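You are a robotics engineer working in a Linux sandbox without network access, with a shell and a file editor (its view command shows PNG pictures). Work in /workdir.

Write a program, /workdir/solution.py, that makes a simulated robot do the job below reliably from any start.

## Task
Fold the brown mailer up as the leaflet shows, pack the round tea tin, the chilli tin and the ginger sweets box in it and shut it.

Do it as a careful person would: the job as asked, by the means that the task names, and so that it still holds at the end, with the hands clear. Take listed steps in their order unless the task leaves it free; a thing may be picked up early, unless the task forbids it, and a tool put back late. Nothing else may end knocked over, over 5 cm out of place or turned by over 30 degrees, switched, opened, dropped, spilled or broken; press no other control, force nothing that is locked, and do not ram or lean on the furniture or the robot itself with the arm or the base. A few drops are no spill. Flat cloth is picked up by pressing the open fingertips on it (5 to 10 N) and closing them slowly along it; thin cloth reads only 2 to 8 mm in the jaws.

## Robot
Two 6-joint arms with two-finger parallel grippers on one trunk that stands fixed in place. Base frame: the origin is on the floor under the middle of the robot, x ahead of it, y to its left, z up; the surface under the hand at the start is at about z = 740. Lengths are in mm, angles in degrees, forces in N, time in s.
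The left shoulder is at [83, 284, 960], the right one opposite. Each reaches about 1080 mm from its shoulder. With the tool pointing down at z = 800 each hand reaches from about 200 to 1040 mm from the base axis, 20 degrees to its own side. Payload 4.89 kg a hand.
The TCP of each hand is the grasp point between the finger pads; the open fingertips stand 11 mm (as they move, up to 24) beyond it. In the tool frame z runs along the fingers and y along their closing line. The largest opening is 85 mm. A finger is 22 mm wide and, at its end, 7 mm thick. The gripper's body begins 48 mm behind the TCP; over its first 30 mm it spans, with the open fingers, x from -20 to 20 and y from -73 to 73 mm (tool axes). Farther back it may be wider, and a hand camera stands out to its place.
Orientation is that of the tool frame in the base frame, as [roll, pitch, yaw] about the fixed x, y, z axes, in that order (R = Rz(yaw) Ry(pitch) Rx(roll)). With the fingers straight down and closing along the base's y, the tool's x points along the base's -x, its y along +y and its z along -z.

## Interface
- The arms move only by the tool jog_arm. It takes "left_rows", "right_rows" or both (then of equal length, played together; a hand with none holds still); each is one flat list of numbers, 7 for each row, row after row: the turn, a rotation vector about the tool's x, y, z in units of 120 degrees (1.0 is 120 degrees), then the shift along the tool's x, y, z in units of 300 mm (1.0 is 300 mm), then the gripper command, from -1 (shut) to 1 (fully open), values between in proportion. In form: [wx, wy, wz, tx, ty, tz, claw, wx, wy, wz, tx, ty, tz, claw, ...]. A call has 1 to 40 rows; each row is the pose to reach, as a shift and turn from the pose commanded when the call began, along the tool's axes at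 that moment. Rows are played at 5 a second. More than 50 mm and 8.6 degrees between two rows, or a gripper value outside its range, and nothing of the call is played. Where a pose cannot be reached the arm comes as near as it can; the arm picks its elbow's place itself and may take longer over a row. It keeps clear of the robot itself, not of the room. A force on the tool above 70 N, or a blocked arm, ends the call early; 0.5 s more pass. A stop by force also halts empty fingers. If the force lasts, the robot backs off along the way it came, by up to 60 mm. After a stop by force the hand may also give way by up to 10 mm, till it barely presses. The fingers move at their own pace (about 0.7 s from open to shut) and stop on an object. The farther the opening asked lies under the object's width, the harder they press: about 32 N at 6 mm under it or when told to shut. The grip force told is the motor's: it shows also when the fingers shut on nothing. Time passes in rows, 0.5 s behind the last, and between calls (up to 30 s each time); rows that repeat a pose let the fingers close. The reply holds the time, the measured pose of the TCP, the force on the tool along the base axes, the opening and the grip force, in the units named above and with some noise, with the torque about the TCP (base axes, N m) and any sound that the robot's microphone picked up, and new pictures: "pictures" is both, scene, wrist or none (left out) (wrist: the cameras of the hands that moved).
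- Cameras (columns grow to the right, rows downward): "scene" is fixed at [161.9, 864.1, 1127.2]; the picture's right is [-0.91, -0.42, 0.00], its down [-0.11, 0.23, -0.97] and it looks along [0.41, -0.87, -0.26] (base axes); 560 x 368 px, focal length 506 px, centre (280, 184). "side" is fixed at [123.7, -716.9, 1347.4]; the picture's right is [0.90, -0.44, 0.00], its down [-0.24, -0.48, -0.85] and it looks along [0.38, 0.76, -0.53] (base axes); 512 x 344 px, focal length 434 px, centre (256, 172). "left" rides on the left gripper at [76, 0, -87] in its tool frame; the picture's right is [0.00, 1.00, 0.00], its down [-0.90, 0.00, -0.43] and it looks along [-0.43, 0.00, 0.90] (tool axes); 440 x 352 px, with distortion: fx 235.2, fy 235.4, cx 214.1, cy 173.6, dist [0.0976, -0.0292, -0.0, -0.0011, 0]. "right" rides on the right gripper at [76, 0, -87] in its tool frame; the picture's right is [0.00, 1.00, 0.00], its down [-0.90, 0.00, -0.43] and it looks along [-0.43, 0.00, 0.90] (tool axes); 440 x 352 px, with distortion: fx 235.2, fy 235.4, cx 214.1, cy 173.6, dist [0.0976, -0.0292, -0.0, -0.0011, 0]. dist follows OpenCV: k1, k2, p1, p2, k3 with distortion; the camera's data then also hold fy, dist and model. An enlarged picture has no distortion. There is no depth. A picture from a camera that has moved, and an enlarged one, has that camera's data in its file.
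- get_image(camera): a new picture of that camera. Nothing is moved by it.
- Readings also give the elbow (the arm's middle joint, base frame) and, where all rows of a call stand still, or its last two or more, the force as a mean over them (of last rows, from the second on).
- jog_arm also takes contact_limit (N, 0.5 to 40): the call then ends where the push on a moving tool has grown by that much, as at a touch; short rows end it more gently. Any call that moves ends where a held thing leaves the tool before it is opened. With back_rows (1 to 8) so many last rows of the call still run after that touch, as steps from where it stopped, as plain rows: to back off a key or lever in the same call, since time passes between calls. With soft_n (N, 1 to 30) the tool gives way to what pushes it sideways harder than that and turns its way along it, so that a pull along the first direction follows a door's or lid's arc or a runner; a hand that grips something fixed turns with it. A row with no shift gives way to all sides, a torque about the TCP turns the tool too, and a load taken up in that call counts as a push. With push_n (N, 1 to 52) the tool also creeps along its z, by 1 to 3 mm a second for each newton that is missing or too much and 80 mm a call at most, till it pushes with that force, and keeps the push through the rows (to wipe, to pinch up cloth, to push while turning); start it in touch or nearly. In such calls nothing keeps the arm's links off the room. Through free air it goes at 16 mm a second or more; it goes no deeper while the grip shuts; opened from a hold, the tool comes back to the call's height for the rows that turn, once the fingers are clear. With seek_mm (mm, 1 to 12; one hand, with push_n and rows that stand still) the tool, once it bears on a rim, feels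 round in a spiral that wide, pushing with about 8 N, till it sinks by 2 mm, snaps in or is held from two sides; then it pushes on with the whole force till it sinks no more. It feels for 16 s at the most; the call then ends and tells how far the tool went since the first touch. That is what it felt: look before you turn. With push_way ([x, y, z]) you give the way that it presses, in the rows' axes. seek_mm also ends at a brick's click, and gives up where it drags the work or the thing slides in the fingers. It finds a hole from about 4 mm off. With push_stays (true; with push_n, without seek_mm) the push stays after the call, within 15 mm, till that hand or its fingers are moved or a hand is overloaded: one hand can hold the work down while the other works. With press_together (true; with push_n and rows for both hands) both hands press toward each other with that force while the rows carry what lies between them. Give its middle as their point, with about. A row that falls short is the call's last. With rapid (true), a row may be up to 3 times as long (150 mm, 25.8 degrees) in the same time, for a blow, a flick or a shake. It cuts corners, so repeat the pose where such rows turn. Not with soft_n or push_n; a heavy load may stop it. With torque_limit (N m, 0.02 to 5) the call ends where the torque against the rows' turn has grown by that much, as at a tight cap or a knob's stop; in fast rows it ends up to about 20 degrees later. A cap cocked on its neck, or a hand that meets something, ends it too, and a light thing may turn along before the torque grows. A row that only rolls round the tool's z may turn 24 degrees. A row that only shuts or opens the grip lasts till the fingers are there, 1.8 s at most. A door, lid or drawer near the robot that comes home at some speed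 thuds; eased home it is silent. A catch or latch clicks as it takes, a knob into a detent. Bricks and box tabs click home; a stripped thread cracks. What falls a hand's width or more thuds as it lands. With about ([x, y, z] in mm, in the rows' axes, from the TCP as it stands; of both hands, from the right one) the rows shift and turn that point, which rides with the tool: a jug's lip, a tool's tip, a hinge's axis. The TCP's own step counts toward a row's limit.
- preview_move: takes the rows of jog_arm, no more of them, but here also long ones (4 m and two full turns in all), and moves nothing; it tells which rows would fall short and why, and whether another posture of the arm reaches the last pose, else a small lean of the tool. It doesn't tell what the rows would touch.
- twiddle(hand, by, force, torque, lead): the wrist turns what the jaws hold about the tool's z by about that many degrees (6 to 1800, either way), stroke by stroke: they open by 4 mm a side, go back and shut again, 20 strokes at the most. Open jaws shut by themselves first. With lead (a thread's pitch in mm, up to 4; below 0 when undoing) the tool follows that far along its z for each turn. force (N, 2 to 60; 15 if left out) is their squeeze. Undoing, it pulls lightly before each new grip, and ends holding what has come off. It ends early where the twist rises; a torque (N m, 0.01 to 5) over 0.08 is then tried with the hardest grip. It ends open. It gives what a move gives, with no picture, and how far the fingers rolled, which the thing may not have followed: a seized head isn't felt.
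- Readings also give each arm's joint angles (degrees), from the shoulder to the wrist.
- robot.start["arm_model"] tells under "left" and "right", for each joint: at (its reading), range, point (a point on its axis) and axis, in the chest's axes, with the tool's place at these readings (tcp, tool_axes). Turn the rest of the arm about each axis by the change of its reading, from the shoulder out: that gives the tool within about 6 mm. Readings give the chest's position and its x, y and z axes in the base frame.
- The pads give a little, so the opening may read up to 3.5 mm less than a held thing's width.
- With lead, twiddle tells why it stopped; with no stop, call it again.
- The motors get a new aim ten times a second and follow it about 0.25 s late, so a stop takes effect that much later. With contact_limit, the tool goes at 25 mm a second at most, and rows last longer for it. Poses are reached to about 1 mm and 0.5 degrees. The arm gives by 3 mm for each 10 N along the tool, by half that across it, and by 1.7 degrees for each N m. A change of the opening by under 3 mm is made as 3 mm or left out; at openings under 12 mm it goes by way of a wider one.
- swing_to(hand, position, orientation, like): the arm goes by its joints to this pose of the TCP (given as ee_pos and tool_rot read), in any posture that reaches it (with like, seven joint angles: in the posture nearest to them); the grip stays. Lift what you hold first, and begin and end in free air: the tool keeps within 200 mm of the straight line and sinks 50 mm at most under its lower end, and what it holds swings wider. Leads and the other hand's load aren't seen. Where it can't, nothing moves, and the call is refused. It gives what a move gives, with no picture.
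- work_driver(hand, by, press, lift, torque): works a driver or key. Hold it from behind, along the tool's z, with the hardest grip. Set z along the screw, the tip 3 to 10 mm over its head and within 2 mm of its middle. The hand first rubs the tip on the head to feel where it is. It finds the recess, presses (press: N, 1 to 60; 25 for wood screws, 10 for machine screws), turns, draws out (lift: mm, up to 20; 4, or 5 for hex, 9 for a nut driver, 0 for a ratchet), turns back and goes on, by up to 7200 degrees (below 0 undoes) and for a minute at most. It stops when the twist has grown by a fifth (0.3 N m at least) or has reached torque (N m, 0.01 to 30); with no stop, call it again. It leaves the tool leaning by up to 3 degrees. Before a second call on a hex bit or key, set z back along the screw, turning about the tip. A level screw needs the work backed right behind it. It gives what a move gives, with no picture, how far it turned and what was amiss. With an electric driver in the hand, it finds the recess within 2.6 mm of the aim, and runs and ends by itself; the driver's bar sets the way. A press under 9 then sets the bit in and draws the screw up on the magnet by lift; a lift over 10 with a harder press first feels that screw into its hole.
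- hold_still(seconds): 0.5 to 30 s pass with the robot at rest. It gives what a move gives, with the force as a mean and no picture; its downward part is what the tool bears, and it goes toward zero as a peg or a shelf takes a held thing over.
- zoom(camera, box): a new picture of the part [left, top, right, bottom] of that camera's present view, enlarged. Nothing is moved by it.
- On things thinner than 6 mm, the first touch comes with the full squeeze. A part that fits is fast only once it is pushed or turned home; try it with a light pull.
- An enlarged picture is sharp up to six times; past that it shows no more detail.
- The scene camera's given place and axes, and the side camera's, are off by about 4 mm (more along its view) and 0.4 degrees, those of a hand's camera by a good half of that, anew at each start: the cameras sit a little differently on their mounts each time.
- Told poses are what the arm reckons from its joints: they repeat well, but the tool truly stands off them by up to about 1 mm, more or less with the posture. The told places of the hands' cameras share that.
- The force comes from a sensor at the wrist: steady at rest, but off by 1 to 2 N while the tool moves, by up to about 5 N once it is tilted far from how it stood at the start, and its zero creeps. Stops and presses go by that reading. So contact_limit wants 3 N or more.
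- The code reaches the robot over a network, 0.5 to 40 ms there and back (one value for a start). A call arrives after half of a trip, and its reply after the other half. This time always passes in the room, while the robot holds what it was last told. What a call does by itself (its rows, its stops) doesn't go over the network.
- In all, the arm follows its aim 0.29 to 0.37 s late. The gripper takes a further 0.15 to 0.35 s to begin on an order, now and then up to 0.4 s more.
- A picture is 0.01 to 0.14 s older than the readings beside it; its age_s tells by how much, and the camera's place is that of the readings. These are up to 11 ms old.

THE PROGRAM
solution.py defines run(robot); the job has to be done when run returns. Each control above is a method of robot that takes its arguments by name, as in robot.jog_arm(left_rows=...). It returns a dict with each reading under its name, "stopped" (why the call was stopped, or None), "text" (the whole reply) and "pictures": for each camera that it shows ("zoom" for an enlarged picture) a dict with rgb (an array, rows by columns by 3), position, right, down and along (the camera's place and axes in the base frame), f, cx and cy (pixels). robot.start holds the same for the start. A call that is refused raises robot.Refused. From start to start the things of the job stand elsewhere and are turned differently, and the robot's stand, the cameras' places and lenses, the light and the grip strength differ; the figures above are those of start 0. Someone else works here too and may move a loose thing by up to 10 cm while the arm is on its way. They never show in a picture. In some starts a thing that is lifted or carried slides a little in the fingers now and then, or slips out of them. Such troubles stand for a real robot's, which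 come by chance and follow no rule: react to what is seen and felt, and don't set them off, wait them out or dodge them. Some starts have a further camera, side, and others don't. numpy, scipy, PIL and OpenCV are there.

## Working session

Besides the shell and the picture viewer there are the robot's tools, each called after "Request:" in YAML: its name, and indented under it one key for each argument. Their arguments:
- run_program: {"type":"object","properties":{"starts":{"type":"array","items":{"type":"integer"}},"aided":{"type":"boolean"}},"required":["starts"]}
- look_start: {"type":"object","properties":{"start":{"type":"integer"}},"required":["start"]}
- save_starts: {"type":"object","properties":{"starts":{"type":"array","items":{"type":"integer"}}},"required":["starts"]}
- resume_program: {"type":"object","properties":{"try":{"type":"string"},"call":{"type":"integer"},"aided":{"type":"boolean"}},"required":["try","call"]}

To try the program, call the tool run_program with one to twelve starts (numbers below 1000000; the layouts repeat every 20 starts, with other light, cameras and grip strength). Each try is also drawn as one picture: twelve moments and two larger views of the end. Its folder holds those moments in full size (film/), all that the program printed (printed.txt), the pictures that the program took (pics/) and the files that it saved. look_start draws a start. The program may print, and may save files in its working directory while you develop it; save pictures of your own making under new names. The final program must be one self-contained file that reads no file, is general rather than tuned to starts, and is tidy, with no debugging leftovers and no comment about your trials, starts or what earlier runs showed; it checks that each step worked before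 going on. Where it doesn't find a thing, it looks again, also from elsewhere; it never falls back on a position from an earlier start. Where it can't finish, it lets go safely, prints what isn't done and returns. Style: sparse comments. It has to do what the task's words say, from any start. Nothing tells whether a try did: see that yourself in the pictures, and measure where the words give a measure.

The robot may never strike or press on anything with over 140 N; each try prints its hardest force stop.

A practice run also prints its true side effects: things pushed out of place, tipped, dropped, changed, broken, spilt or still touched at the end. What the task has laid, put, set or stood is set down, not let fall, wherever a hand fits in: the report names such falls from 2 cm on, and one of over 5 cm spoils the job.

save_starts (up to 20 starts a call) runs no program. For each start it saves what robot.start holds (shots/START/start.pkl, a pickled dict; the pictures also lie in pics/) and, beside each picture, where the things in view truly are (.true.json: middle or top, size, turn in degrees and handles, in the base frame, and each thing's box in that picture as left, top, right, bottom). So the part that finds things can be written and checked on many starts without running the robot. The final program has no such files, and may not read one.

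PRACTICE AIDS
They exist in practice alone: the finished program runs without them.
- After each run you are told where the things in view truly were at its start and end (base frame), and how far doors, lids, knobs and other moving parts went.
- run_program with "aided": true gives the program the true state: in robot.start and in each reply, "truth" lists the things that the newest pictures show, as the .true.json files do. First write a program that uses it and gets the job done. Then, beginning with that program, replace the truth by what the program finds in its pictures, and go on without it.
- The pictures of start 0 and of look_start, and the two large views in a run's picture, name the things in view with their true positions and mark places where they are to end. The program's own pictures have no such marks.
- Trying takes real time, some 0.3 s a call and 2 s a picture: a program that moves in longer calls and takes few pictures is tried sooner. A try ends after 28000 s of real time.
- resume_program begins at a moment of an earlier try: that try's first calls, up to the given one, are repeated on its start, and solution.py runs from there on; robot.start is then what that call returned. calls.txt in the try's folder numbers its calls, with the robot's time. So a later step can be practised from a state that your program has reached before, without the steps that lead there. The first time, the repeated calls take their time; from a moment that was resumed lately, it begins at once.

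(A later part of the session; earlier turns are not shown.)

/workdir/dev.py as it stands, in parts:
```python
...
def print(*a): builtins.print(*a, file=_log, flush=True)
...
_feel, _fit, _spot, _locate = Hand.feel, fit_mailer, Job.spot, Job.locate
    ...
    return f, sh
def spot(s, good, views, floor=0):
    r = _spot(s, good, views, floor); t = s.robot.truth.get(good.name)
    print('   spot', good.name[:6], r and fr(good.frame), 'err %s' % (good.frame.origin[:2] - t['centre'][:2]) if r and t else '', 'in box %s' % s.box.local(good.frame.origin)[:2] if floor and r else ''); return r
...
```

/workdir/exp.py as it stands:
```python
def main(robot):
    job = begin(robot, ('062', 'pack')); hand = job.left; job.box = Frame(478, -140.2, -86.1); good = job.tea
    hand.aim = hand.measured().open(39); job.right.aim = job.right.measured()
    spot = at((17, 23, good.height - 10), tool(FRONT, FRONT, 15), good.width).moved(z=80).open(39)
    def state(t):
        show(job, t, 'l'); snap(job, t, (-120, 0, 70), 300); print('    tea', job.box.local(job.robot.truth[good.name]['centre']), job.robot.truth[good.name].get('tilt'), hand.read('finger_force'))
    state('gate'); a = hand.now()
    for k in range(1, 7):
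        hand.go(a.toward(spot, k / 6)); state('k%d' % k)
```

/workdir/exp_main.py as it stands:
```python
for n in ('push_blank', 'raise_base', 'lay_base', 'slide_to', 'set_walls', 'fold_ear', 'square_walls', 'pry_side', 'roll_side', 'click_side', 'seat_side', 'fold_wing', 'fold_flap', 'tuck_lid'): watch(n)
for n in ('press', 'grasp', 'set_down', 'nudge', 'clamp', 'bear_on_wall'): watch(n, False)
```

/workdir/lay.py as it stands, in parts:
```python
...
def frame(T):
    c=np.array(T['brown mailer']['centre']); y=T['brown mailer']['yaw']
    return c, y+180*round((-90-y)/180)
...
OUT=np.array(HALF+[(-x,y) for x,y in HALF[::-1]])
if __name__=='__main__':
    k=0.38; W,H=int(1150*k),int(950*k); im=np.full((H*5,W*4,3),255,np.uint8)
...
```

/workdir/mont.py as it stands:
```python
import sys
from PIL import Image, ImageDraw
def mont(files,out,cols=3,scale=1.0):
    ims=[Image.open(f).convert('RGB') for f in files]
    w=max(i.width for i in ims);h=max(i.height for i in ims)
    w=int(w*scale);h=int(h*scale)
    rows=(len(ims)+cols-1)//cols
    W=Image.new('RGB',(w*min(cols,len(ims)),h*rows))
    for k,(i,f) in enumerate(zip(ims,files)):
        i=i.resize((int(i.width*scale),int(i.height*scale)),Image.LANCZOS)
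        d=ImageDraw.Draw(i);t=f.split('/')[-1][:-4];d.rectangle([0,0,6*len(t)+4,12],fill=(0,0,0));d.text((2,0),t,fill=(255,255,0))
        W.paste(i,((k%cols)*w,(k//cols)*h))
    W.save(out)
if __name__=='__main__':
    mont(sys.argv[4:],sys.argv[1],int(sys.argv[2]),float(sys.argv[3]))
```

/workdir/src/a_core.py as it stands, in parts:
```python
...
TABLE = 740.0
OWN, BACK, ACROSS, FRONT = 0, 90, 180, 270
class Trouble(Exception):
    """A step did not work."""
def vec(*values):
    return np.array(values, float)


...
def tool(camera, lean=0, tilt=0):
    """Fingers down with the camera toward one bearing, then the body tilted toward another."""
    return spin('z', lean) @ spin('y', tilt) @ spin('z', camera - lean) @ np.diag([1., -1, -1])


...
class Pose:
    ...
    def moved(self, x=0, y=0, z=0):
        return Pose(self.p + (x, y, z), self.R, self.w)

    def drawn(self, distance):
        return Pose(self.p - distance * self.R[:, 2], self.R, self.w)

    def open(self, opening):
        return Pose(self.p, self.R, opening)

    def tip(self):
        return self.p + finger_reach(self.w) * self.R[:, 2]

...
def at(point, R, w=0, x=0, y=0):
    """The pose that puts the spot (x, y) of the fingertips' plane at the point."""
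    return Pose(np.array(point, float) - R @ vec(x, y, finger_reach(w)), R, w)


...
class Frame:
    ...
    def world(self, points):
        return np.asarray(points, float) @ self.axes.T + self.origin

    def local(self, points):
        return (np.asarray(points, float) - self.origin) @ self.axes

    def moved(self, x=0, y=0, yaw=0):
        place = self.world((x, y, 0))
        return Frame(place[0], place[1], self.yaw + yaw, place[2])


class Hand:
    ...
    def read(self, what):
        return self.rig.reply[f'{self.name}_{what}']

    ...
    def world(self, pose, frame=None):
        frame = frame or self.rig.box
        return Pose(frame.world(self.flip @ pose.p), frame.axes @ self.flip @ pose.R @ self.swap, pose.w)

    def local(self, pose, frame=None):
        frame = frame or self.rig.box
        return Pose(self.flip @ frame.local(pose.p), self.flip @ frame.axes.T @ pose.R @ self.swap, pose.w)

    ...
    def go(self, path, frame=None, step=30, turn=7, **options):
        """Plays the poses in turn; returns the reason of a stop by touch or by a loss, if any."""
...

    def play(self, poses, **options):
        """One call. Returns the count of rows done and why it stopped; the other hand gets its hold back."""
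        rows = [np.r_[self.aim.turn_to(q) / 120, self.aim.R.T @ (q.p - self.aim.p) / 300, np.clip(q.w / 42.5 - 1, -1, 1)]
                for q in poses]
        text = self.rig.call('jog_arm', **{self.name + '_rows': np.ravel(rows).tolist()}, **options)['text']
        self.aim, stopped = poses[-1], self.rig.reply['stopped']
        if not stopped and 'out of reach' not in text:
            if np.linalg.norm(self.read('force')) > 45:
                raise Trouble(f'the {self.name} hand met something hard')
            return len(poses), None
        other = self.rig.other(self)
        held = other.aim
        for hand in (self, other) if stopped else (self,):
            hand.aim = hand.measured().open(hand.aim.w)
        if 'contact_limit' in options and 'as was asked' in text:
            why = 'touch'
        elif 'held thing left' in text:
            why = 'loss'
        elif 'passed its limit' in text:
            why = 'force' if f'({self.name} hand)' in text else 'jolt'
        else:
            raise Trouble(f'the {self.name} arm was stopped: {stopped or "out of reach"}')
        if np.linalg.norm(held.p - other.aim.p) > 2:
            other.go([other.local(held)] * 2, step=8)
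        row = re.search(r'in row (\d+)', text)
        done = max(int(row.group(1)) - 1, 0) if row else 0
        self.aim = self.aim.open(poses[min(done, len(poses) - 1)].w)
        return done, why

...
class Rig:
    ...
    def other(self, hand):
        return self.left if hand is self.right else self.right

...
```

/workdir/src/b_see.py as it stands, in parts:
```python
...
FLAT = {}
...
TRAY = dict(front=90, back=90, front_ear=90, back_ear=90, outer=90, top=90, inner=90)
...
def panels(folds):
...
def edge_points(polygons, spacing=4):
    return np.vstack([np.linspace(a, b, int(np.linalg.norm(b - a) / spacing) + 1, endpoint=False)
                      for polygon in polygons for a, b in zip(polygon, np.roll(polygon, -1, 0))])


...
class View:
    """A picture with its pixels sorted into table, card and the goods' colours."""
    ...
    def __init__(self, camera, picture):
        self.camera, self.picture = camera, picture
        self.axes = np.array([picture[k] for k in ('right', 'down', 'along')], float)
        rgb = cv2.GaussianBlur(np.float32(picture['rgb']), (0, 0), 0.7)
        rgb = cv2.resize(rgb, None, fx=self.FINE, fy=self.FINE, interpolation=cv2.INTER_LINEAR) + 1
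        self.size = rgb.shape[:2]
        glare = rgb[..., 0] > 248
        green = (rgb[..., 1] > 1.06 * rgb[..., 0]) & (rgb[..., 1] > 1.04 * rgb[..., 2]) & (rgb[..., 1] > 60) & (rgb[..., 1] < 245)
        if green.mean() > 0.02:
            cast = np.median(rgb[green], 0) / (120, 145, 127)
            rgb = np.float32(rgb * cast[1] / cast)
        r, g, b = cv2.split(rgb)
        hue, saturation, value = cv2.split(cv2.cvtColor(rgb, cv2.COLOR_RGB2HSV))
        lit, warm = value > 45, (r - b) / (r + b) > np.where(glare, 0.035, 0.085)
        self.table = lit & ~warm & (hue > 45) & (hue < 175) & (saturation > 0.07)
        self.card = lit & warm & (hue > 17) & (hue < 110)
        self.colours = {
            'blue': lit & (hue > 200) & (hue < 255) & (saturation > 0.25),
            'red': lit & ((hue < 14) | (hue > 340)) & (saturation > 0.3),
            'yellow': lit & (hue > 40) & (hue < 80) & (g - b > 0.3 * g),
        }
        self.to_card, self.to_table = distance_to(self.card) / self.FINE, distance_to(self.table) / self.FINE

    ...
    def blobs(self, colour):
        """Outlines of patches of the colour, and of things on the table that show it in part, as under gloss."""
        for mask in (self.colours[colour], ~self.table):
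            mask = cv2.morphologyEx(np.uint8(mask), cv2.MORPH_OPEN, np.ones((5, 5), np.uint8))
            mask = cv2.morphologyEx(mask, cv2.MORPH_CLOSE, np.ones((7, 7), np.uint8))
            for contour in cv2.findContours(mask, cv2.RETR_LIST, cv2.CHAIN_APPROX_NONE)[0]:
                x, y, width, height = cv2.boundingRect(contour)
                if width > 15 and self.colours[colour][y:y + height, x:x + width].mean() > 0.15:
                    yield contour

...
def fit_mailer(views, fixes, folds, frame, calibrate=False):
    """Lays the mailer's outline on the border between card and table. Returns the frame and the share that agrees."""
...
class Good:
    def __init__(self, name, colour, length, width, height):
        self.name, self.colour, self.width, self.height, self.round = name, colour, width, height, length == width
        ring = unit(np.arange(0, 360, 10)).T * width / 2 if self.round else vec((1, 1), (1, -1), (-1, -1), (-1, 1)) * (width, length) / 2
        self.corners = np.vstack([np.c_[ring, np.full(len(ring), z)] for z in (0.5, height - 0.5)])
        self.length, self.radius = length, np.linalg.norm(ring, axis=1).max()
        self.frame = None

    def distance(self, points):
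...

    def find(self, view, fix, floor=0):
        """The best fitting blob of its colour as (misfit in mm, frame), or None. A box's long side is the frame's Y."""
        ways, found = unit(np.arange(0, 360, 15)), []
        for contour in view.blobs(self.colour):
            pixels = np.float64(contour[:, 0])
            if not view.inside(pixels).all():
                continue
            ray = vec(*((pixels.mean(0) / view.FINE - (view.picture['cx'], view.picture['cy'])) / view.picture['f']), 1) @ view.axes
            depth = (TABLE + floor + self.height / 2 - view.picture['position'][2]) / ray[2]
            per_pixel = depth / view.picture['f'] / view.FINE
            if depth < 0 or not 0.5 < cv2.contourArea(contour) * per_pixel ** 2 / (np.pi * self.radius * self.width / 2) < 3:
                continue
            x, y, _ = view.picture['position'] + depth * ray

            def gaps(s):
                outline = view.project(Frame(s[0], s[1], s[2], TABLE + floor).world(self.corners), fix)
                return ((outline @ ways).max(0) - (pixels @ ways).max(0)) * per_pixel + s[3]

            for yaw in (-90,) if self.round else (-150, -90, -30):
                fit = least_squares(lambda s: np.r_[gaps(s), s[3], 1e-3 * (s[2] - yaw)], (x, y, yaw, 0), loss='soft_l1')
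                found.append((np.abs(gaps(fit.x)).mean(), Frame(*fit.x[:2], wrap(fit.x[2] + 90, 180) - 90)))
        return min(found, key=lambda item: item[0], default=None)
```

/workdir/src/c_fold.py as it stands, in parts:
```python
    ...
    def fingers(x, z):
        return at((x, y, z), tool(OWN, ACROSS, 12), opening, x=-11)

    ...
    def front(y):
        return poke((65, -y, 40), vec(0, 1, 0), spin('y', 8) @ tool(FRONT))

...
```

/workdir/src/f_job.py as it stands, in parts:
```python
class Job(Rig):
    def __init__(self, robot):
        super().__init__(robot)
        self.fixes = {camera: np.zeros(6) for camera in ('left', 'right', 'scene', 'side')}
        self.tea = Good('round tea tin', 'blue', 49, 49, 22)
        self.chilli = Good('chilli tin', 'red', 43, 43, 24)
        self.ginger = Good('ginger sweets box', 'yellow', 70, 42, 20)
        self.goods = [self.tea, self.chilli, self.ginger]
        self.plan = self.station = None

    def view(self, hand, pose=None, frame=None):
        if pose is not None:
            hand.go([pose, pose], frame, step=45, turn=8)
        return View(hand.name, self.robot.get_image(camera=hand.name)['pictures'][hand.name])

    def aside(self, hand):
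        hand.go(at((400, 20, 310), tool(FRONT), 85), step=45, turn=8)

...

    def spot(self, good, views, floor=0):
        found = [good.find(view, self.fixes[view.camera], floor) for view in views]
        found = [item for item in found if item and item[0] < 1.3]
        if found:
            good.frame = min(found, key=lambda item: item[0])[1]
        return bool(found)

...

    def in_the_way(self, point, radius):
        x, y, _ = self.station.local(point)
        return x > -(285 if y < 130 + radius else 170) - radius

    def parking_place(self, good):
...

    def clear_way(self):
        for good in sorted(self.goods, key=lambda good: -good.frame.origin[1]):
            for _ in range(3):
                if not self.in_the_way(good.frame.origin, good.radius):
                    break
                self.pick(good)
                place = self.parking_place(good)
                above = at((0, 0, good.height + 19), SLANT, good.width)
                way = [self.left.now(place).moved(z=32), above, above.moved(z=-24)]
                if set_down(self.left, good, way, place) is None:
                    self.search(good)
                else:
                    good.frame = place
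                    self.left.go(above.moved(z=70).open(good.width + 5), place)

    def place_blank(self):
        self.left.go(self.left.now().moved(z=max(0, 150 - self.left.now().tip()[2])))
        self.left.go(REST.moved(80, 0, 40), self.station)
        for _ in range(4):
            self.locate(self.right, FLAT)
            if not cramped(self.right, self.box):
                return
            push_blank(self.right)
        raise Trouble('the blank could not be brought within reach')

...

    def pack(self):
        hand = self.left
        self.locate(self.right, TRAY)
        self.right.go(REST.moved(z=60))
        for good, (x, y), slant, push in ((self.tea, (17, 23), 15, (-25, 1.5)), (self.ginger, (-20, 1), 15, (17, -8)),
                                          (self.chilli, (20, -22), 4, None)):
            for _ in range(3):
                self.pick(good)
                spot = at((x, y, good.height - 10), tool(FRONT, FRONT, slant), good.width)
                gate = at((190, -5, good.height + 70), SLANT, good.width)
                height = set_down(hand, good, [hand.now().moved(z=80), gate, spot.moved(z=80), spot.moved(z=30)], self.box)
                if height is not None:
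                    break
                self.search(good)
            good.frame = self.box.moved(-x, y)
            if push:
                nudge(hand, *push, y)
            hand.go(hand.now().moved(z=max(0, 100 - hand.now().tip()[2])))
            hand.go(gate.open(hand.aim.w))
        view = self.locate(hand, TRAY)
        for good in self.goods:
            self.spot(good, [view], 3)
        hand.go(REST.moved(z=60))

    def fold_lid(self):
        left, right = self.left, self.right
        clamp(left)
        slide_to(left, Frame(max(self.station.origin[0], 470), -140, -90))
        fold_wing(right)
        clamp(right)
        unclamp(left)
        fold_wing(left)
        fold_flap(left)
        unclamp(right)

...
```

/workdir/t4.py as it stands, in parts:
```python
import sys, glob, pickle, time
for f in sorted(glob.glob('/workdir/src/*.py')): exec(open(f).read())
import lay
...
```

```bash
cd /workdir; cat > src/d_goods.py <<'EOF'


class Grip:
    """A way to hold a good: the fingers shut along the frame's X and lean to its front."""

    def __init__(self, good, frame, width, slant, floor):
        self.good, self.frame, self.width, self.slant, self.floor = good, frame, width, slant, floor
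        self.usual = (width, slant) == (good.width, good.slant)
        self.wide = self.pose(0, 0, floor, spare=min(8 if floor else 20, 85 - width))

    def pose(self, x, y, z, spare=-10):
        """With the good's bottom at that place."""
        return at((x, y, z + self.good.height - 13), tool(FRONT, FRONT, self.slant), self.width).open(self.width + spare)

    def room(self, hand, obstacles):
        """How near the open gripper comes to these points on its way down."""
        pose = hand.world(self.wide, self.frame)
        boxes = vec(((-11, pose.w / 2, 0), (11, pose.w / 2 + 13, 42)), ((-19, 0, 38), (19, pose.w / 2 + 32, 100)),
                    ((-54, 0, 99), (40, 42, 300)), ((0, 0, 109), (100, 16, 145)))
        points = np.vstack([(obstacles - pose.moved(z=z).tip()) @ pose.R for z in range(0, 220, 15)])
        points = np.c_[points[:, 0], np.abs(points[:, 1]), -points[:, 2]]
        return min(np.linalg.norm(points - np.clip(points, low, high), axis=1).min() for low, high in boxes)


def grips(good, floor):
    """The usual grips come first."""
    turns = (0, 20, -20, 45, -45, 70, -70, 90, -90)
    for slant in (good.slant, 4, 15):
        if good.round:
            yield from (Grip(good, Frame(*good.frame.origin[:2], turn - 90), good.width, slant, floor) for turn in turns)
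        else:
            yield Grip(good, good.frame, good.width, slant, floor)
            yield Grip(good, good.frame.moved(yaw=90 if good.frame.yaw < -90 else -90), good.length, slant, floor)


def grasp(hand, grip):
    """Goes down round the good and shuts the fingers; tells whether it is held."""
    hand.travel(grip.wide.moved(z=32), grip.frame)
    if hand.go(grip.wide, grip.frame, contact_limit=8) is None:
        hand.go([grip.pose(0, 0, grip.floor)] * 5, grip.frame)
        if holds(hand, grip):
            return True
    let_go = hand.now(grip.frame).open(grip.wide.w)
    hand.go([let_go] * 4 + [let_go.moved(z=80)], grip.frame)
    return False


def holds(hand, grip):
    return abs(hand.read('opening') - grip.width) < 4.5


def carry(hand, grip, way, frame):
    """Lifts the good, takes it along the way, lowers it till it stands and lets go. Tells whether it got there."""
    x, y, _ = way[-1]
    lifted = hand.now(frame).moved(z=72 if grip.floor else 32)
    for pose in [lifted] + [grip.pose(*point) for point in way] + [grip.pose(x, y, 18)]:
        if hand.go(pose, frame) or not holds(hand, grip):
            hand.go([hand.now(frame).moved(z=40)] * 2, frame)
            return False
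    hand.go(grip.pose(x, y, -7), frame, contact_limit=4)
    held, pose = holds(hand, grip), hand.now(frame).open(grip.width + 5)
    hand.go([pose] * 4 + [pose.drawn(30)], frame)
    return held


def nudge(hand, good, start, end, y):
    """Pushes a tin along the tray's floor with the shut fingers."""
    def spot(x, z=11):
        return at((x + good.radius + 12, y, z), tool(FRONT, FRONT, good.slant))

    hand.go([spot(start + 9, 45)] * 4)
    if hand.go(spot(start + 9), contact_limit=5) is None:
        hand.go([spot(end), spot(end), spot(end + 4)], step=8)
EOF
python3 - <<'EOF'
import re
p='src/a_core.py'; s=open(p).read()
s=s.replace('''    def play(self, poses, **options):''','''    def travel(self, pose, frame=None):
        """Up, across and down."""
        now = self.now(frame)
        top = max(now.p[2], pose.p[2])
        self.go([now.moved(z=top - now.p[2]), pose.moved(z=top - pose.p[2]), pose, pose], frame, step=45, turn=8)

    def play(self, poses, **options):''')
open(p,'w').write(s)
p='src/b_see.py'; s=open(p).read()
s=s.replace('''    def __init__(self, name, colour, length, width, height):
        self.name, self.colour, self.width, self.height, self.round = name, colour, width, height, length == width
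''','''    def __init__(self, name, colour, length, width, height, slant):
        self.name, self.colour, self.slant = name, colour, slant
        self.length, self.width, self.height, self.round = length, width, height, length == width
''').replace('''        self.length, self.radius = length, np.linalg.norm(ring, axis=1).max()
        self.frame = None
''','''        self.radius, self.frame = np.linalg.norm(ring, axis=1).max(), None

    def outline(self):
        return self.frame.world(edge_points(np.split(self.corners, 2)))
''').replace('def find(self, view, fix, floor=0):','def find(self, view, fix):').replace('TABLE + floor + self.height','TABLE + self.height').replace('Frame(s[0], s[1], s[2], TABLE + floor)','Frame(*s[:3])')
open(p,'w').write(s)
p='src/f_job.py'; s=open(p).read()
s=s.replace("49, 49, 22)","49, 49, 22, slant=15)").replace("43, 43, 24)","43, 43, 24, slant=4)").replace("70, 42, 20)","70, 42, 20, slant=10)")
s=s.replace("self.plan = self.station = None","self.plan = self.station = None\n        self.folds = FLAT")
a=s.index("    def view(self"); b=s.index("    def aside")
s=s[:a]+'''    def view(self, hand, pose, frame=None):
        hand.travel(pose, frame)
        return View(hand.name, self.robot.get_image(camera=hand.name)['pictures'][hand.name])

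'''+s[b:]
a=s.index("    def spot(self"); b=s.index("    def in_the_way")
s=s[:a]+'''    def spot(self, good, views):
        found = [good.find(view, self.fixes[view.camera]) for view in views]
        found = [item for item in found if item and item[0] < 1.3]
        if found:
            good.frame = min(found, key=lambda item: item[0])[1]
        return bool(found)

    def search(self, good):
        square = Frame(*self.box.origin[:2], -90)
        for x, y, camera in ((330, 60, FRONT), (130, 20, FRONT), (330, -60, FRONT), (200, 0, OWN), (520, 60, FRONT), (330, 200, FRONT)):
            if self.spot(good, [self.view(self.left, at((x, y, 300), tool(camera), 85), square)]):
                return
        raise Trouble(f'the {good.name} was not found')

    def locate(self, hand, folds):
        """Finds the mailer again, wherever it has got to."""
        views, self.folds = [], folds
        for camera in (FRONT, OWN):
            views.append(self.view(hand, at((0, 40 if folds else 75, 280), tool(camera), 85)))
            place, share = fit_mailer(views, self.fixes, folds, self.box)
            if share < 0.6:
                starts = [self.box.moved(x, y) for x in (-70, 0, 70) for y in (-70, 0, 70)]
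                place, share = max((fit_mailer(views, self.fixes, folds, start) for start in starts), key=lambda item: item[1])
            if share >= 0.6:
                self.box = place
                return views[-1]
        raise Trouble('the mailer does not look as it should')

    def by_tray(self, good, margin=0):
        return self.folds == TRAY and (np.abs(self.box.local(good.frame.origin)[:2]) < vec(88, 54) + margin).all()

    def pick(self, good):
        hand = self.left
        for _ in range(6):
            aim = good.frame
            if self.by_tray(good, 120):
                view = self.locate(hand, TRAY)
            else:
                view = self.view(hand, at((0, 0, 110), tool(FRONT, FRONT, 15), 85), aim)
            if not self.spot(good, [view]):
                self.search(good)
            elif np.linalg.norm(good.frame.origin - aim.origin) < 30:
                obstacles = np.vstack([self.box.world(edge_points(panels(self.folds).values()))]
                                      + [other.outline() for other in self.goods if other is not good])
                grip = max(grips(good, 3 * self.by_tray(good)), key=lambda grip: min(grip.room(hand, obstacles), 5))
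                if grasp(hand, grip):
                    return grip
        raise Trouble(f'the {good.name} could not be picked up')

'''+s[b:]
a=s.index("    def clear_way"); b=s.index("    def place_blank")
s=s[:a]+'''    def park(self, grip):
        good, place = grip.good, self.parking_place(grip.good)
        way = [(0, 0, 32)]
        if self.by_tray(good, 120):
            gate = place.local(self.box.world((-205, 0, 0)))
            way.insert(0, (-gate[0], gate[1], 72 if grip.floor else 32))
        if carry(self.left, grip, way, place):
            good.frame = place
        else:
            self.search(good)

    def clear_way(self):
        for good in sorted(self.goods, key=lambda good: -good.frame.origin[1]):
            for _ in range(4):
                if self.in_the_way(good.frame.origin, good.radius):
                    self.park(self.pick(good))

'''+s[b:]
a=s.index("    def pack(self"); b=s.index("    def fold_lid")
s=s[:a]+'''    def pack(self):
        self.right.go(REST.moved(60, 0, 60))
        self.locate(self.left, TRAY)
        self.put_in(self.tea, -17, 23, -41)
        self.put_in(self.chilli, -17, -23, -42)
        self.put_in(self.ginger, 23, 0)
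        self.left.travel(REST.moved(z=60))

    def put_in(self, good, x, y, pushed_to=None):
        hand = self.left
        for _ in range(6):
            grip = self.pick(good)
            if not grip.usual:
                self.park(grip)
                continue
            way = [] if grip.floor else [(190, 0, 32), (140, 0, 72)]
            arrived = carry(hand, grip, way + [(x, y, 72)], self.box)
            if arrived and pushed_to:
                nudge(hand, good, x, pushed_to, y)
            if not self.spot(good, [self.locate(hand, TRAY)]):
                self.search(good)
            elif arrived and (np.abs(self.box.local(good.outline())[:, :2]) < (72, 56)).all():
                return
        raise Trouble(f'the {good.name} could not be put in')

'''+s[b:]
s=s.replace('''        self.left.go(self.left.now().moved(z=max(0, 150 - self.left.now().tip()[2])))
        self.left.go(REST.moved(80, 0, 40), self.station)''','''        self.left.travel(REST.moved(80, 0, 40), self.station)''')
open(p,'w').write(s)
p='dev.py'; s=open(p).read()
s=s.replace("def spot(s, good, views, floor=0):\n    r = _spot(s, good, views, floor)","def spot(s, good, views):\n    floor = s.folds == TRAY; r = _spot(s, good, views)")
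open(p,'w').write(s)
EOF
sed -i "s/'grasp', 'set_down', 'nudge'/'grasp', 'carry', 'nudge'/" exp_main.py; cat exp_main.py > exp.py; echo "def main(robot): play(robot, 'pack', resume=('062','pack'))" >> exp.py; grep -n "pack" runs/062_start16/log.txt; sed -n 218,224p runs/062_start16/calls.txt | cut -c1-150; python3 -c "
import glob
exec(''.join(open(f).read() for f in sorted(glob.glob('src/*.py'))))"
```

```text
27:-- pack n=221 t=560
49:  File "sol.py", line 1029, in pack
218 549.9 s jog_arm
219 549.9 s zoom
220 553.3 s jog_arm
221 559.5 s jog_arm
222 560.6 s jog_arm
223 564.9 s jog_arm
224 564.9 s get_image
```

Request:
resume_program:
  try: "062_start16"
  call: 221
  aided: true

```text
start 16: the program ran to its end; ended at 697 s after 93 calls; force stops 0; side effects: none; picture: runs/064_start16/film.png
truly, at the start (base frame, mm): brown mailer middle [359.0, -289.0, 741.0], turned -71.0 degrees; round tea tin middle [299.0, -29.0, 751.0], turned 169.0 degrees; brown mailer inside top [362.0, -288.0, 743.0], turned -71.0 degrees; chilli tin middle [398.0, 8.0, 752.0], turned -73.0 degrees; ginger sweets box middle [502.0, -30.0, 750.0], turned 119.0 degrees; mailer leaflet middle [750.0, -261.0, 873.0], turned -96.0 degrees; brown mailer tuck flap middle [590.0, -212.0, 741.0], turned to -0.0 degrees (shut 90.0, open 0.0); brown mailer left lid wing middle [485.0, -143.0, 741.0], turned to 0.0 degrees (shut 90.0, open 0.0); brown mailer right back ear middle [471.0, -366.0, 741.0], turned to 0.0 degrees (shut 90.0, open 0.0); brown mailer right inner wall middle [417.0, -463.0, 741.0], turned to 0.0 degrees (shut 90.0, open 0.0); brown mailer right lid wing middle [547.0, -330.0, 741.0], turned to 0.0 degrees (shut 90.0, open 0.0); brown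 mailer right wall top middle [407.0, -432.0, 741.0], turned to 0.0 degrees (shut 90.0, open 0.0); brown mailer right outer wall middle [396.0, -401.0, 741.0], turned to -0.0 degrees (shut 90.0, open 0.0); brown mailer lid middle [516.0, -237.0, 741.0], turned to -0.0 degrees (shut 90.0, open 0.0); brown mailer back wall middle [438.0, -263.0, 741.0], turned to -0.0 degrees (shut 90.0, open 0.0); brown mailer right front ear middle [315.0, -418.0, 741.0], turned to -0.0 degrees (shut 90.0, open 0.0)
truly, at the end (base frame, mm): brown mailer middle [478.0, -141.0, 741.0], turned -86.0 degrees; round tea tin middle [503.0, -179.0, 754.0], turned 176.0 degrees; brown mailer inside top [482.0, -141.0, 743.0], turned -86.0 degrees; chilli tin middle [456.0, -183.0, 755.0], turned -68.0 degrees; ginger sweets box middle [476.0, -117.0, 753.0], turned -176.0 degrees; brown mailer tuck flap middle [535.0, -137.0, 931.0], turned to 0.1 degrees (shut 90.0, open 0.0); brown mailer left lid wing middle [526.0, -39.0, 853.0], turned to 0.3 degrees (shut 90.0, open 0.0); brown mailer lid middle [533.0, -137.0, 853.0], turned to -0.4 degrees (shut 90.0, open 0.0); brown mailer left wall top middle [472.0, -56.0, 801.0], turned to 87.9 degrees (shut 90.0, open 0.0); brown mailer right lid wing middle [540.0, -236.0, 853.0], turned to 0.0 degrees (shut 90.0, open 0.0); brown mailer left outer wall middle [471.0, -53.0, 771.0], turned to 89.5 degrees (shut 90.0, open 0.0); brown mailer left back ear middle [502.0, -54.0, 770.0], turned to 89.5 degrees (shut 90.0, open 0.0); brown mailer left inner wall middle [472.0, -60.0, 772.0], turned to 91.4 degrees (shut 90.0, open 0.0); brown mailer left front ear middle [441.0, -58.0, 770.0], turned to 89.5 degrees (shut 90.0, open 0.0); brown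 mailer right wall top middle [484.0, -226.0, 801.0], turned to 90.3 degrees (shut 90.0, open 0.0); brown mailer back wall middle [532.0, -137.0, 771.0], turned to 89.3 degrees (shut 90.0, open 0.0)
truly, parts that move: brown mailer tuck flap turns from 90 (shut) to 0 (open) degrees: -0 at the start, -0 to 0.1 on the way, 0.1 at the end; brown mailer left lid wing turns from 90 (shut) to 0 (open) degrees: 0 at the start, 0 to 0.3 on the way, 0.3 at the end; brown mailer right back ear turns from 90 (shut) to 0 (open) degrees: 0 at the start, 0 to 92 on the way, 89.5 at the end; brown mailer right inner wall turns from 90 (shut) to 0 (open) degrees: 0 at the start, 0 to 100.6 on the way, 89 at the end; brown mailer right lid wing turns from 90 (shut) to 0 (open) degrees: 0 at the start, 0 to 0 on the way, 0 at the end; brown mailer right wall top turns from 90 (shut) to 0 (open) degrees: 0 at the start, 0 to 98.2 on the way, 90.3 at the end; brown mailer right outer wall turns from 90 (shut) to 0 (open) degrees: -0 at the start, -0.1 to 90.5 on the way, 89.5 at the end; brown mailer lid turns from 90 (shut) to 0 (open) degrees: -0 at the start, -0.5 to -0 on the way, -0.4 at the end
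```

```bash
cd /workdir; ./L
```

```text
/workdir/runs/064_start16
-- pack n=221 t=560
   fit (476.2,-140.9,-85.7) share 0.92 
   locate moved [-1.3 1.1] 0.2 box[0.2 1.8 -0.3 0.0], back 89
   spot round  (450.9,180.3,-97.2) err [-0.1 0.3] in box [-322.2 -1.1]
[229] grasp l -> True | l [321.8 -1.0 9.8] F[0.3 -0.7 0.3] w49
[236] carry l -> True | l [-17.2 14.9 42.2] F[0.1 -0.5 -0.1] w54
[239] nudge l | l [-0.8 23.3 11.1] F[0.4 -0.7 -0.4] w0
   fit (476.3,-140.9,-85.5) share 0.93 
   locate moved [-0.0 0.1] 0.2 box[0.2 1.7 -0.5 0.0]
   spot round  (503.6,-179.2,-92.3) err [0.6 -0.2] in box [40.4 24.2]
   spot chilli (369.6,170.1,-81.0) err [-0.4 0.1] in box [-318.4 -82.0]
[246] grasp l -> True | l [318.0 -81.2 12.0] F[-0.5 0.1 0.3] w43
[253] carry l -> True | l [-17.5 -25.2 45.1] F[-0.7 -0.1 -0.5] w48
[256] nudge l | l [-3.9 -23.0 10.9] F[-0.4 -0.4 -0.4] w0
   fit (476.4,-141.1,-85.6) share 0.92 
   locate moved [0.2 0.1] -0.1 box[0.0 1.6 -0.4 0.0]
   spot chilli (456.0,-183.5,-89.7) err [0.0 -0.5] in box [40.7 -23.6]
   spot ginger (640.2,90.1,-90.3) err [-0.8 0.1] in box [-218.1 180.9]
[263] grasp l -> True | l [219.7 179.3 7.9] F[-0.3 -0.5 0.0] w42
[270] carry l -> True | l [24.1 -6.1 41.2] F[-0.3 -0.7 -0.4] w47
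   fit (476.5,-140.8,-85.6) share 0.91 
   locate moved [-0.2 0.1] 0.0 box[0.3 1.5 -0.4 0.0]
   spot ginger False  
   spot ginger False  
   spot ginger (477.6,-119.3,-86.0) err [1.6 -2.3] in box [-21.4 2.8]
   fit (476.8,-140.8,-85.7) share 0.93 
   locate moved [-0.0 0.2] -0.1 box[0.3 1.2 -0.3 0.0]
   spot ginger False  
   spot ginger False  
   spot ginger (477.5,-119.5,-85.9) err [1.5 -2.5] in box [-21.2 2.3]
   fit (476.6,-140.8,-85.5) share 0.92 
   locate moved [-0.0 -0.2] 0.1 box[0.3 1.4 -0.5 0.0]
   spot ginger False  
   spot ginger False  
   spot ginger (477.4,-118.9,-86.0) err [1.4 -1.9] in box [-21.8 2.5]
   fit (476.5,-141.0,-85.6) share 0.93 
   locate moved [0.1 -0.1] -0.1 box[0.2 1.5 -0.4 0.0]
   spot ginger False  
   spot ginger False  
   spot ginger (477.3,-119.2,-86.5) err [1.3 -2.2] in box [-21.6 2.5]
   fit (476.5,-140.8,-85.4) share 0.92 
   locate moved [-0.1 0.1] 0.3 box[0.3 1.5 -0.6 0.0]
   spot ginger False  
   spot ginger False  
   spot ginger (477.3,-119.4,-86.1) err [1.3 -2.4] in box [-21.3 2.5]
   fit (476.5,-141.0,-85.6) share 0.92 
   locate moved [0.2 -0.1] -0.2 box[0.1 1.5 -0.4 0.0]
   spot ginger False  
   spot ginger False  
   spot ginger (477.5,-119.1,-85.6) err [1.5 -2.1] in box [-21.8 2.7]
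   fit (476.6,-141.0,-85.6) share 0.93 
   locate moved [-0.0 0.1] 0.0 box[0.1 1.4 -0.4 0.0]
   spot ginger False  
   spot ginger False  
   spot ginger (477.4,-119.1,-85.6) err [1.4 -2.1] in box [-21.7 2.6]
 call last):
  File "dev.py", line 80, in play
    keep(job, step.__name__); print('-- %s n=%d t=%.0f' % (step.__name__, job.robot.n, job.reply['time'])); step()
                                                                                                            ~~~~^^
  File "sol.py", line 1057, in pack
    self.put_in(self.ginger, 23, 0)
    ~~~~~~~~~~~^^^^^^^^^^^^^^^^^^^^
  File "sol.py", line 1063, in put_in
    grip = self.pick(good)
  File "sol.py", line 971, in pick
    raise Trouble(f'the {good.name} could not be picked up')
Trouble: the ginger sweets box could not be picked up

[312] FAIL | l [128.4 29.9 300.0] F[-0.5 -0.1 -0.3] w85 | r [290.8 -13.4 250.2] F[0.5 0.4 -1.2] w0
   <313 fail> 
   <314 fail> 
```

```bash
cd /workdir; ls runs/064_start16/pics | head -30; cd runs/064_start16/pics; python3 /workdir/mont.py /workdir/v/m.png 3 1.2 $(ls *left.png | sed -n '5p;7p;9p')
```

```text
273_left.json
273_left.png
275_left.json
275_left.png
291_left.json
291_left.png
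293_left.json
293_left.png
309_left.json
309_left.png
311_left.json
311_left.png
324_left.json
324_left.png
326_left.json
326_left.png
328_left.json
328_left.png
330_left.json
330_left.png
332_left.json
332_left.png
334_left.json
334_left.png
336_left.json
336_left.png
338_left.json
338_left.png
340_left.json
340_left.png
```

View /workdir/v/m.png

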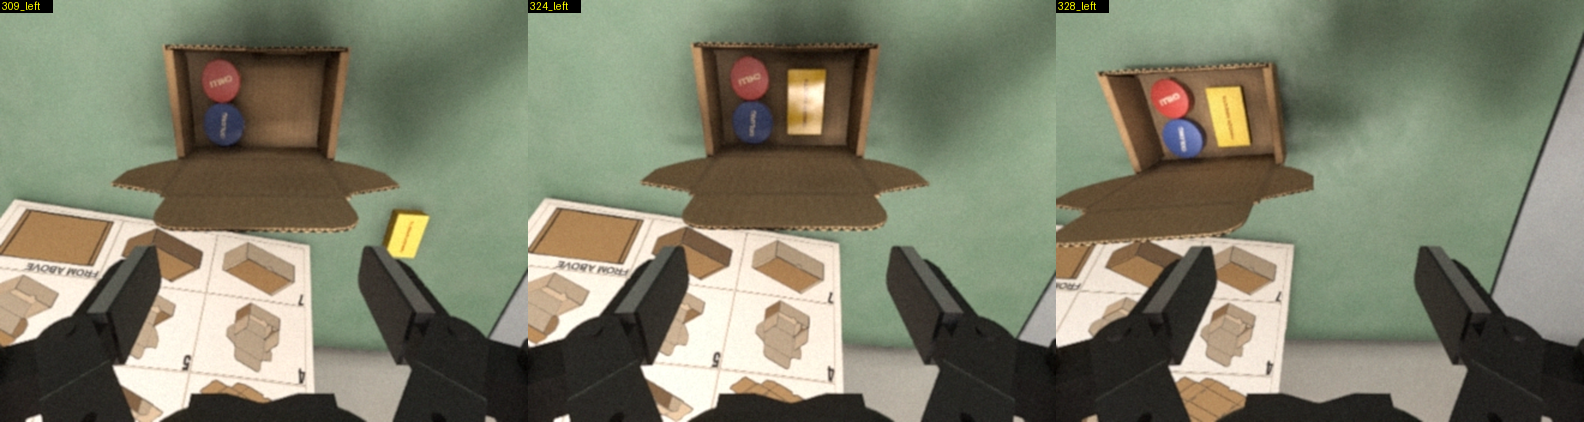

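```bash
cd /workdir; python3 - <<'EOF'
p='src/b_see.py'; s=open(p).read()
s=s.replace("        glare = rgb[..., 0] > 248\n","        glare, self.bright = rgb[..., 0] > 248, rgb[..., 0] > 205\n")
s=s.replace("for mask in (self.colours[colour], ~self.table):","for mask in (self.colours[colour], self.colours[colour] | self.bright, ~self.table):")
open(p,'w').write(s)
p='src/f_job.py'; s=open(p).read()
s=s.replace('''                self.search(good)
            elif np.linalg.norm(good.frame.origin - aim.origin) < 30:''','''                self.search(good)
            if np.linalg.norm(good.frame.origin - aim.origin) < 30:''')
s=s.replace('''                self.search(good)
            elif arrived and''','''                self.search(good)
            if arrived and''')
open(p,'w').write(s)
EOF
cat > vt.py <<'EOF'
import glob, json, sys
exec(''.join(open(f).read() for f in sorted(glob.glob('/workdir/src/*.py'))))
from PIL import Image
def load(p):
    d = json.load(open(p[:-4] + '.json')); d = {k: (np.array(v) if isinstance(v, list) else v) for k, v in d.items()}
    d['rgb'] = np.array(Image.open(p).convert('RGB')); return View(p.split('_')[-1][:-4], d)
GOODS = [Good('tea', 'blue', 49, 49, 22, 0), Good('chilli', 'red', 43, 43, 24, 0), Good('ginger', 'yellow', 70, 42, 20, 0)]
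if __name__ == '__main__':
    for p in sys.argv[1:]:
        v = load(p); o = []
        for g in GOODS:
            r = g.find(v, np.zeros(6)); o.append('%s %s' % (g.name, r and '%.2f (%.0f,%.0f,%.0f)' % (r[0], *r[1].origin[:2], r[1].yaw)))
        print(p[-14:], *o, sep=' | ')
EOF
cat runs/064_start16/pics/324_left.json; python3 vt.py runs/064_start16/pics/32[468]_left.png runs/064_start16/pics/330_left.png
```

```text
{"position": [439.5, -142.5, 1118.4], "right": [-0.076, 0.9972, -0.0011], "down": [0.899, 0.069, 0.4326], "along": [0.4314, 0.0318, -0.9016], "f": 235.2, "cx": 214.1, "cy": 173.6, "fy": 235.4, "dist": [0.0976, -0.0292, -0.0, -0.0011, 0], "model": "radial", "age_s": 0.039}s/324_left.png | tea 0.49 (500,-178,-89) | chilli 0.62 (452,-182,-90) | ginger 1.08 (471,-115,-87)
s/326_left.png | tea None | chilli 2.89 (506,481,-124) | ginger None
s/328_left.png | tea 1.19 (501,-181,-82) | chilli 1.42 (453,-185,-104) | ginger 0.77 (474,-118,-86)
s/330_left.png | tea 0.51 (500,-178,-90) | chilli 0.51 (453,-182,-90) | ginger 3.91 (462,-115,-88)
```

Request:
resume_program:
  try: "062_start16"
  call: 221
  aided: true

```text
start 16: the program ran to its end; ended at 847 s after 112 calls; force stops 0; side effects: none; picture: runs/065_start16/film.png
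truly, at the start (base frame, mm): brown mailer middle [359.0, -289.0, 741.0], turned -71.0 degrees; round tea tin middle [299.0, -29.0, 751.0], turned 169.0 degrees; brown mailer inside top [362.0, -288.0, 743.0], turned -71.0 degrees; chilli tin middle [398.0, 8.0, 752.0], turned -73.0 degrees; ginger sweets box middle [502.0, -30.0, 750.0], turned 119.0 degrees; mailer leaflet middle [750.0, -261.0, 873.0], turned -96.0 degrees; brown mailer tuck flap middle [590.0, -212.0, 741.0], turned to -0.0 degrees (shut 90.0, open 0.0); brown mailer left lid wing middle [485.0, -143.0, 741.0], turned to 0.0 degrees (shut 90.0, open 0.0); brown mailer right back ear middle [471.0, -366.0, 741.0], turned to 0.0 degrees (shut 90.0, open 0.0); brown mailer right inner wall middle [417.0, -463.0, 741.0], turned to 0.0 degrees (shut 90.0, open 0.0); brown mailer right lid wing middle [547.0, -330.0, 741.0], turned to 0.0 degrees (shut 90.0, open 0.0); brown mailer right wall top middle [407.0, -432.0, 741.0], turned to 0.0 degrees (shut 90.0, open 0.0); brown mailer right outer wall middle [396.0, -401.0, 741.0], turned to -0.0 degrees (shut 90.0, open 0.0); brown mailer lid middle [516.0, -237.0, 741.0], turned to -0.0 degrees (shut 90.0, open 0.0); brown mailer back wall middle [438.0, -263.0, 741.0], turned to -0.0 degrees (shut 90.0, open 0.0); brown mailer right front ear middle [315.0, -418.0, 741.0], turned to -0.0 degrees (shut 90.0, open 0.0)
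truly, at the end (base frame, mm): brown mailer middle [473.0, -139.0, 741.0], turned -91.0 degrees; round tea tin middle [496.0, -178.0, 754.0], turned 172.0 degrees; brown mailer inside top [477.0, -139.0, 743.0], turned -91.0 degrees; chilli tin middle [448.0, -179.0, 755.0], turned -74.0 degrees; ginger sweets box middle [473.0, -116.0, 753.0], turned -180.0 degrees; brown mailer right wall top middle [472.0, -224.0, 801.0], turned to 89.6 degrees (shut 90.0, open 0.0); brown mailer left wall top middle [473.0, -54.0, 801.0], turned to 87.5 degrees (shut 90.0, open 0.0); brown mailer right outer wall middle [472.0, -228.0, 771.0], turned to 89.5 degrees (shut 90.0, open 0.0); brown mailer left outer wall middle [473.0, -51.0, 771.0], turned to 89.5 degrees (shut 90.0, open 0.0); brown mailer right front ear middle [441.0, -224.0, 770.0], turned to 89.5 degrees (shut 90.0, open 0.0); brown mailer right lid wing middle [473.0, -215.0, 777.0], turned to 93.2 degrees (shut 90.0, open 0.0); brown mailer left inner wall middle [473.0, -58.0, 772.0], turned to 91.8 degrees (shut 90.0, open 0.0); brown mailer left lid wing middle [474.0, -64.0, 777.0], turned to 93.6 degrees (shut 90.0, open 0.0); brown mailer right inner wall middle [472.0, -221.0, 772.0], turned to 89.7 degrees (shut 90.0, open 0.0); brown mailer lid middle [473.0, -139.0, 798.0], turned to 91.0 degrees (shut 90.0, open 0.0); brown mailer tuck flap middle [421.0, -139.0, 770.0], turned to 88.5 degrees (shut 90.0, open 0.0)
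truly, parts that move: brown mailer tuck flap turns from 90 (shut) to 0 (open) degrees: -0 at the start, -0.4 to 103.9 on the way, 88.5 at the end; brown mailer left lid wing turns from 90 (shut) to 0 (open) degrees: 0 at the start, 0 to 157.7 on the way, 93.6 at the end; brown mailer right back ear turns from 90 (shut) to 0 (open) degrees: 0 at the start, 0 to 0 on the way, 0 at the end; brown mailer right inner wall turns from 90 (shut) to 0 (open) degrees: 0 at the start, 0 to 90.2 on the way, 89.7 at the end; brown mailer right lid wing turns from 90 (shut) to 0 (open) degrees: 0 at the start, 0 to 156.9 on the way, 93.2 at the end; brown mailer right wall top turns from 90 (shut) to 0 (open) degrees: 0 at the start, 0 to 90.3 on the way, 89.6 at the end; brown mailer right outer wall turns from 90 (shut) to 0 (open) degrees: -0 at the start, -0 to 90.4 on the way, 89.5 at the end; brown mailer lid turns from 90 (shut) to 0 (open) degrees: -0 at the start, -1.8 to 91 on the way, 91 at the end
```

```bash
cd /workdir; ./L | tail -n +16
```

```text
   fit (476.7,-141.0,-85.6) share 0.92 
   locate moved [0.1 0.0] 0.0 box[0.1 1.3 -0.4 0.0]
   spot chilli (457.3,-183.8,-90.5) err [0.3 0.2] in box [41.2 -22.6]
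   spot ginger (640.2,90.2,-89.7) err [-0.8 0.2] in box [-217.9 180.8]
[263] grasp l -> True | l [218.4 180.8 6.9] F[-0.2 -0.0 0.8] w42
  [266] ['stopped in row 3 (left hand): the held thing left the tool; the commanded pose is now the measured one']
[268] carry l -> False | l [140.1 0.2 118.0] F[-0.2 -0.6 -0.7] w32
   fit (476.6,-140.8,-85.6) share 0.91 
   locate moved [-0.2 -0.1] -0.0 box[0.3 1.4 -0.4 0.0]
   spot ginger (464.7,13.0,-84.1) err [-1.3 2.0] in box [-154.3 -0.1]
   fit (476.5,-140.9,-85.5) share 0.90 
   locate moved [0.0 -0.1] 0.2 box[0.2 1.5 -0.5 0.0]
   spot ginger (464.8,13.0,-84.1) err [-1.2 2.0] in box [-154.4 0.6]
[275] grasp l -> True | l [154.4 0.7 7.7] F[-0.5 -0.0 1.0] w70
[281] carry l -> True | l [341.4 4.8 38.7] F[0.2 -0.5 -0.5] w75
   spot ginger (461.4,200.3,-1.3) err [-0.6 0.3] in box [-341.3 12.0]
[286] grasp l -> True | l [341.4 12.3 7.1] F[-0.9 -0.3 0.3] w42
[293] carry l -> True | l [23.5 -3.7 40.3] F[-0.4 -0.4 -0.1] w47
   fit (476.7,-141.0,-85.5) share 0.92 
   locate moved [0.1 0.2] -0.1 box[0.1 1.3 -0.5 0.0]
   spot ginger False  
   spot ginger False  
   spot ginger (477.1,-120.1,-85.5) err [1.1 -2.1] in box [-20.8 2.0]
-- fold_lid n=300 t=698
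[301] clamp l | l [85.1 -21.9 39.8] F[-0.1 -1.4 -0.1] w10
[302] slide_to l | l [85.1 -21.6 39.8] F[-0.4 -0.0 0.0] w10
   <303 slide_tol> 
[307] fold_wing r | r [229.9 -10.3 190.1] F[0.1 0.1 -0.9] w0
   <308 fold_wingr> 
[309] clamp r | r [84.8 -22.0 39.6] F[0.8 1.0 0.6] w10
[314] fold_wing l | l [231.1 -10.6 189.8] F[-0.5 -0.1 -0.5] w0
   <315 fold_wingl> Rlid wing 93
[317] fold_flap l | l [10.8 14.1 219.2] F[-0.6 -0.8 -1.0] w30
   <318 fold_flapl> Llid wing 94, tuck flap 39
-- shut n=319 t=786
[321] bear_on_wall r | r [93.2 20.0 54.8] F[1.3 -3.7 20.1] w18
[327] tuck_lid l | l [0.8 -55.6 171.8] F[-0.8 -0.0 -0.4] w80
   <328 tuck_lidl> box[-1.0 2.8 0.0 0.0], lid 91, tuck flap 88
   fit (472.2,-137.9,-90.7) share 0.97 
   locate moved [-2.1 2.1] -0.7 box[1.1 0.8 -0.3 0.0]
-- end n=333 t=847
```

View /workdir/runs/065_start16/film.png

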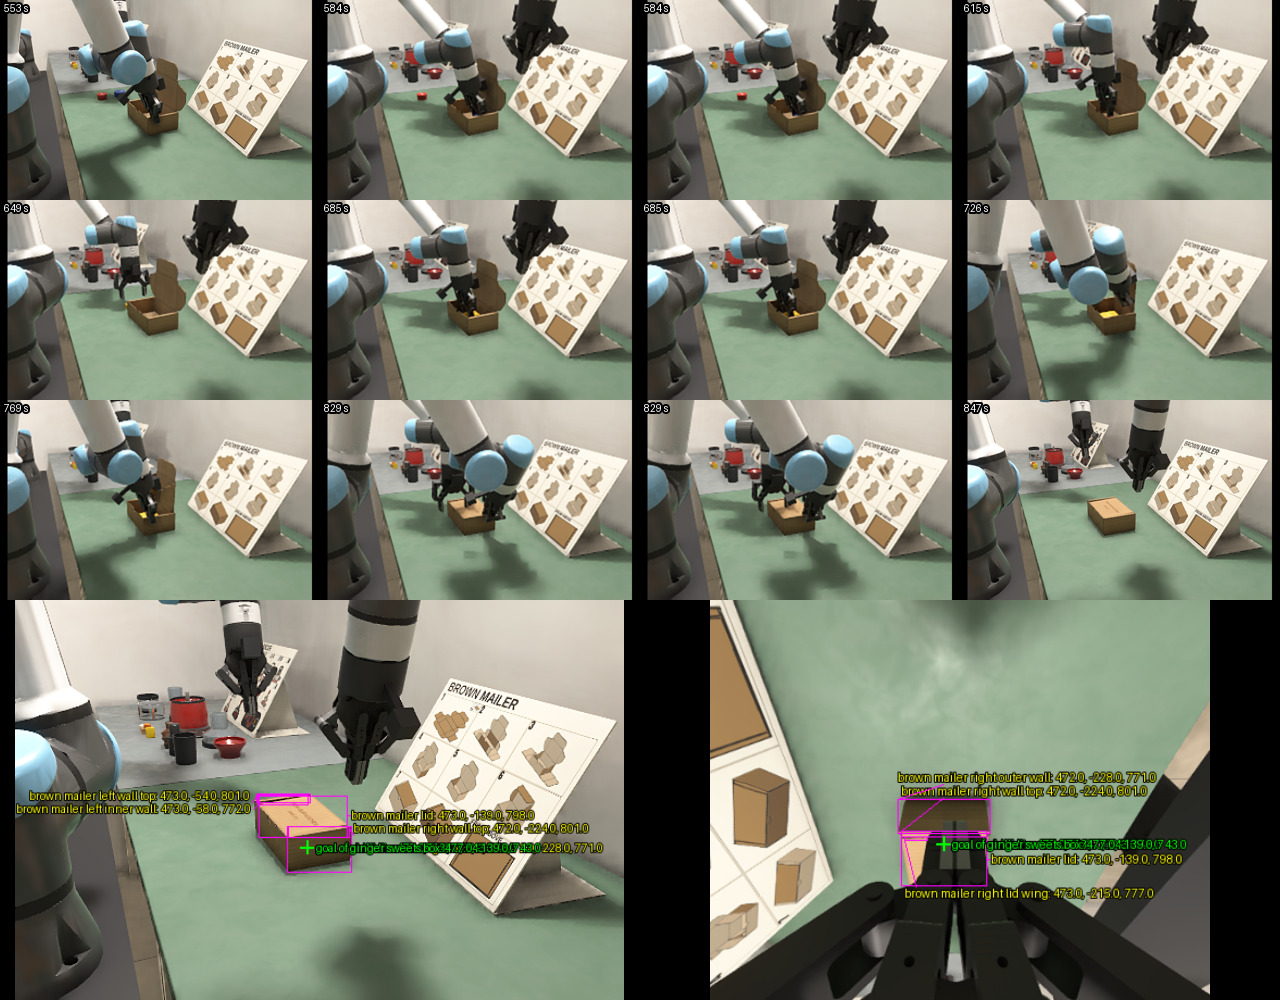

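```bash
cd /workdir; cat exp_main.py > exp.py; echo "def main(robot): play(robot)" >> exp.py
cat > S <<'EOF'
#!/bin/bash
# S n [tail] : summary of the last n runs
for d in $(ls -d /workdir/runs/* | tail -$1); do echo "== $(basename $d): $(grep -c . $d/log.txt) lines, last step $(grep -e '^-- ' $d/log.txt | tail -1)"; grep -E "passed its limit|out of reach|-> False|Trouble|Error|Refused|blocked|thud" $d/log.txt | cut -c1-170; done
EOF
cat > L <<'EOF'
#!/bin/bash
if [ -n "$1" ]; then d=$(ls -d /workdir/runs/$1*); else d=$(ls -d /workdir/runs/* | tail -1); fi; echo $d; cat $d/log.txt
EOF
cat > M <<'EOF'
#!/bin/bash
# M run cols scale [patterns]
d=$(ls -d /workdir/runs/$1* | tail -1); c=$2; s=$3; shift; shift; shift
if [ $# = 0 ]; then f=$(ls $d/s/*); else f=""; for p in "$@"; do f="$f $(ls $d/s/*$p*)"; done; fi
python3 /workdir/mont.py /workdir/v/m.png $c $s $f
EOF
chmod +x S L M
```

```text
(no output)
```

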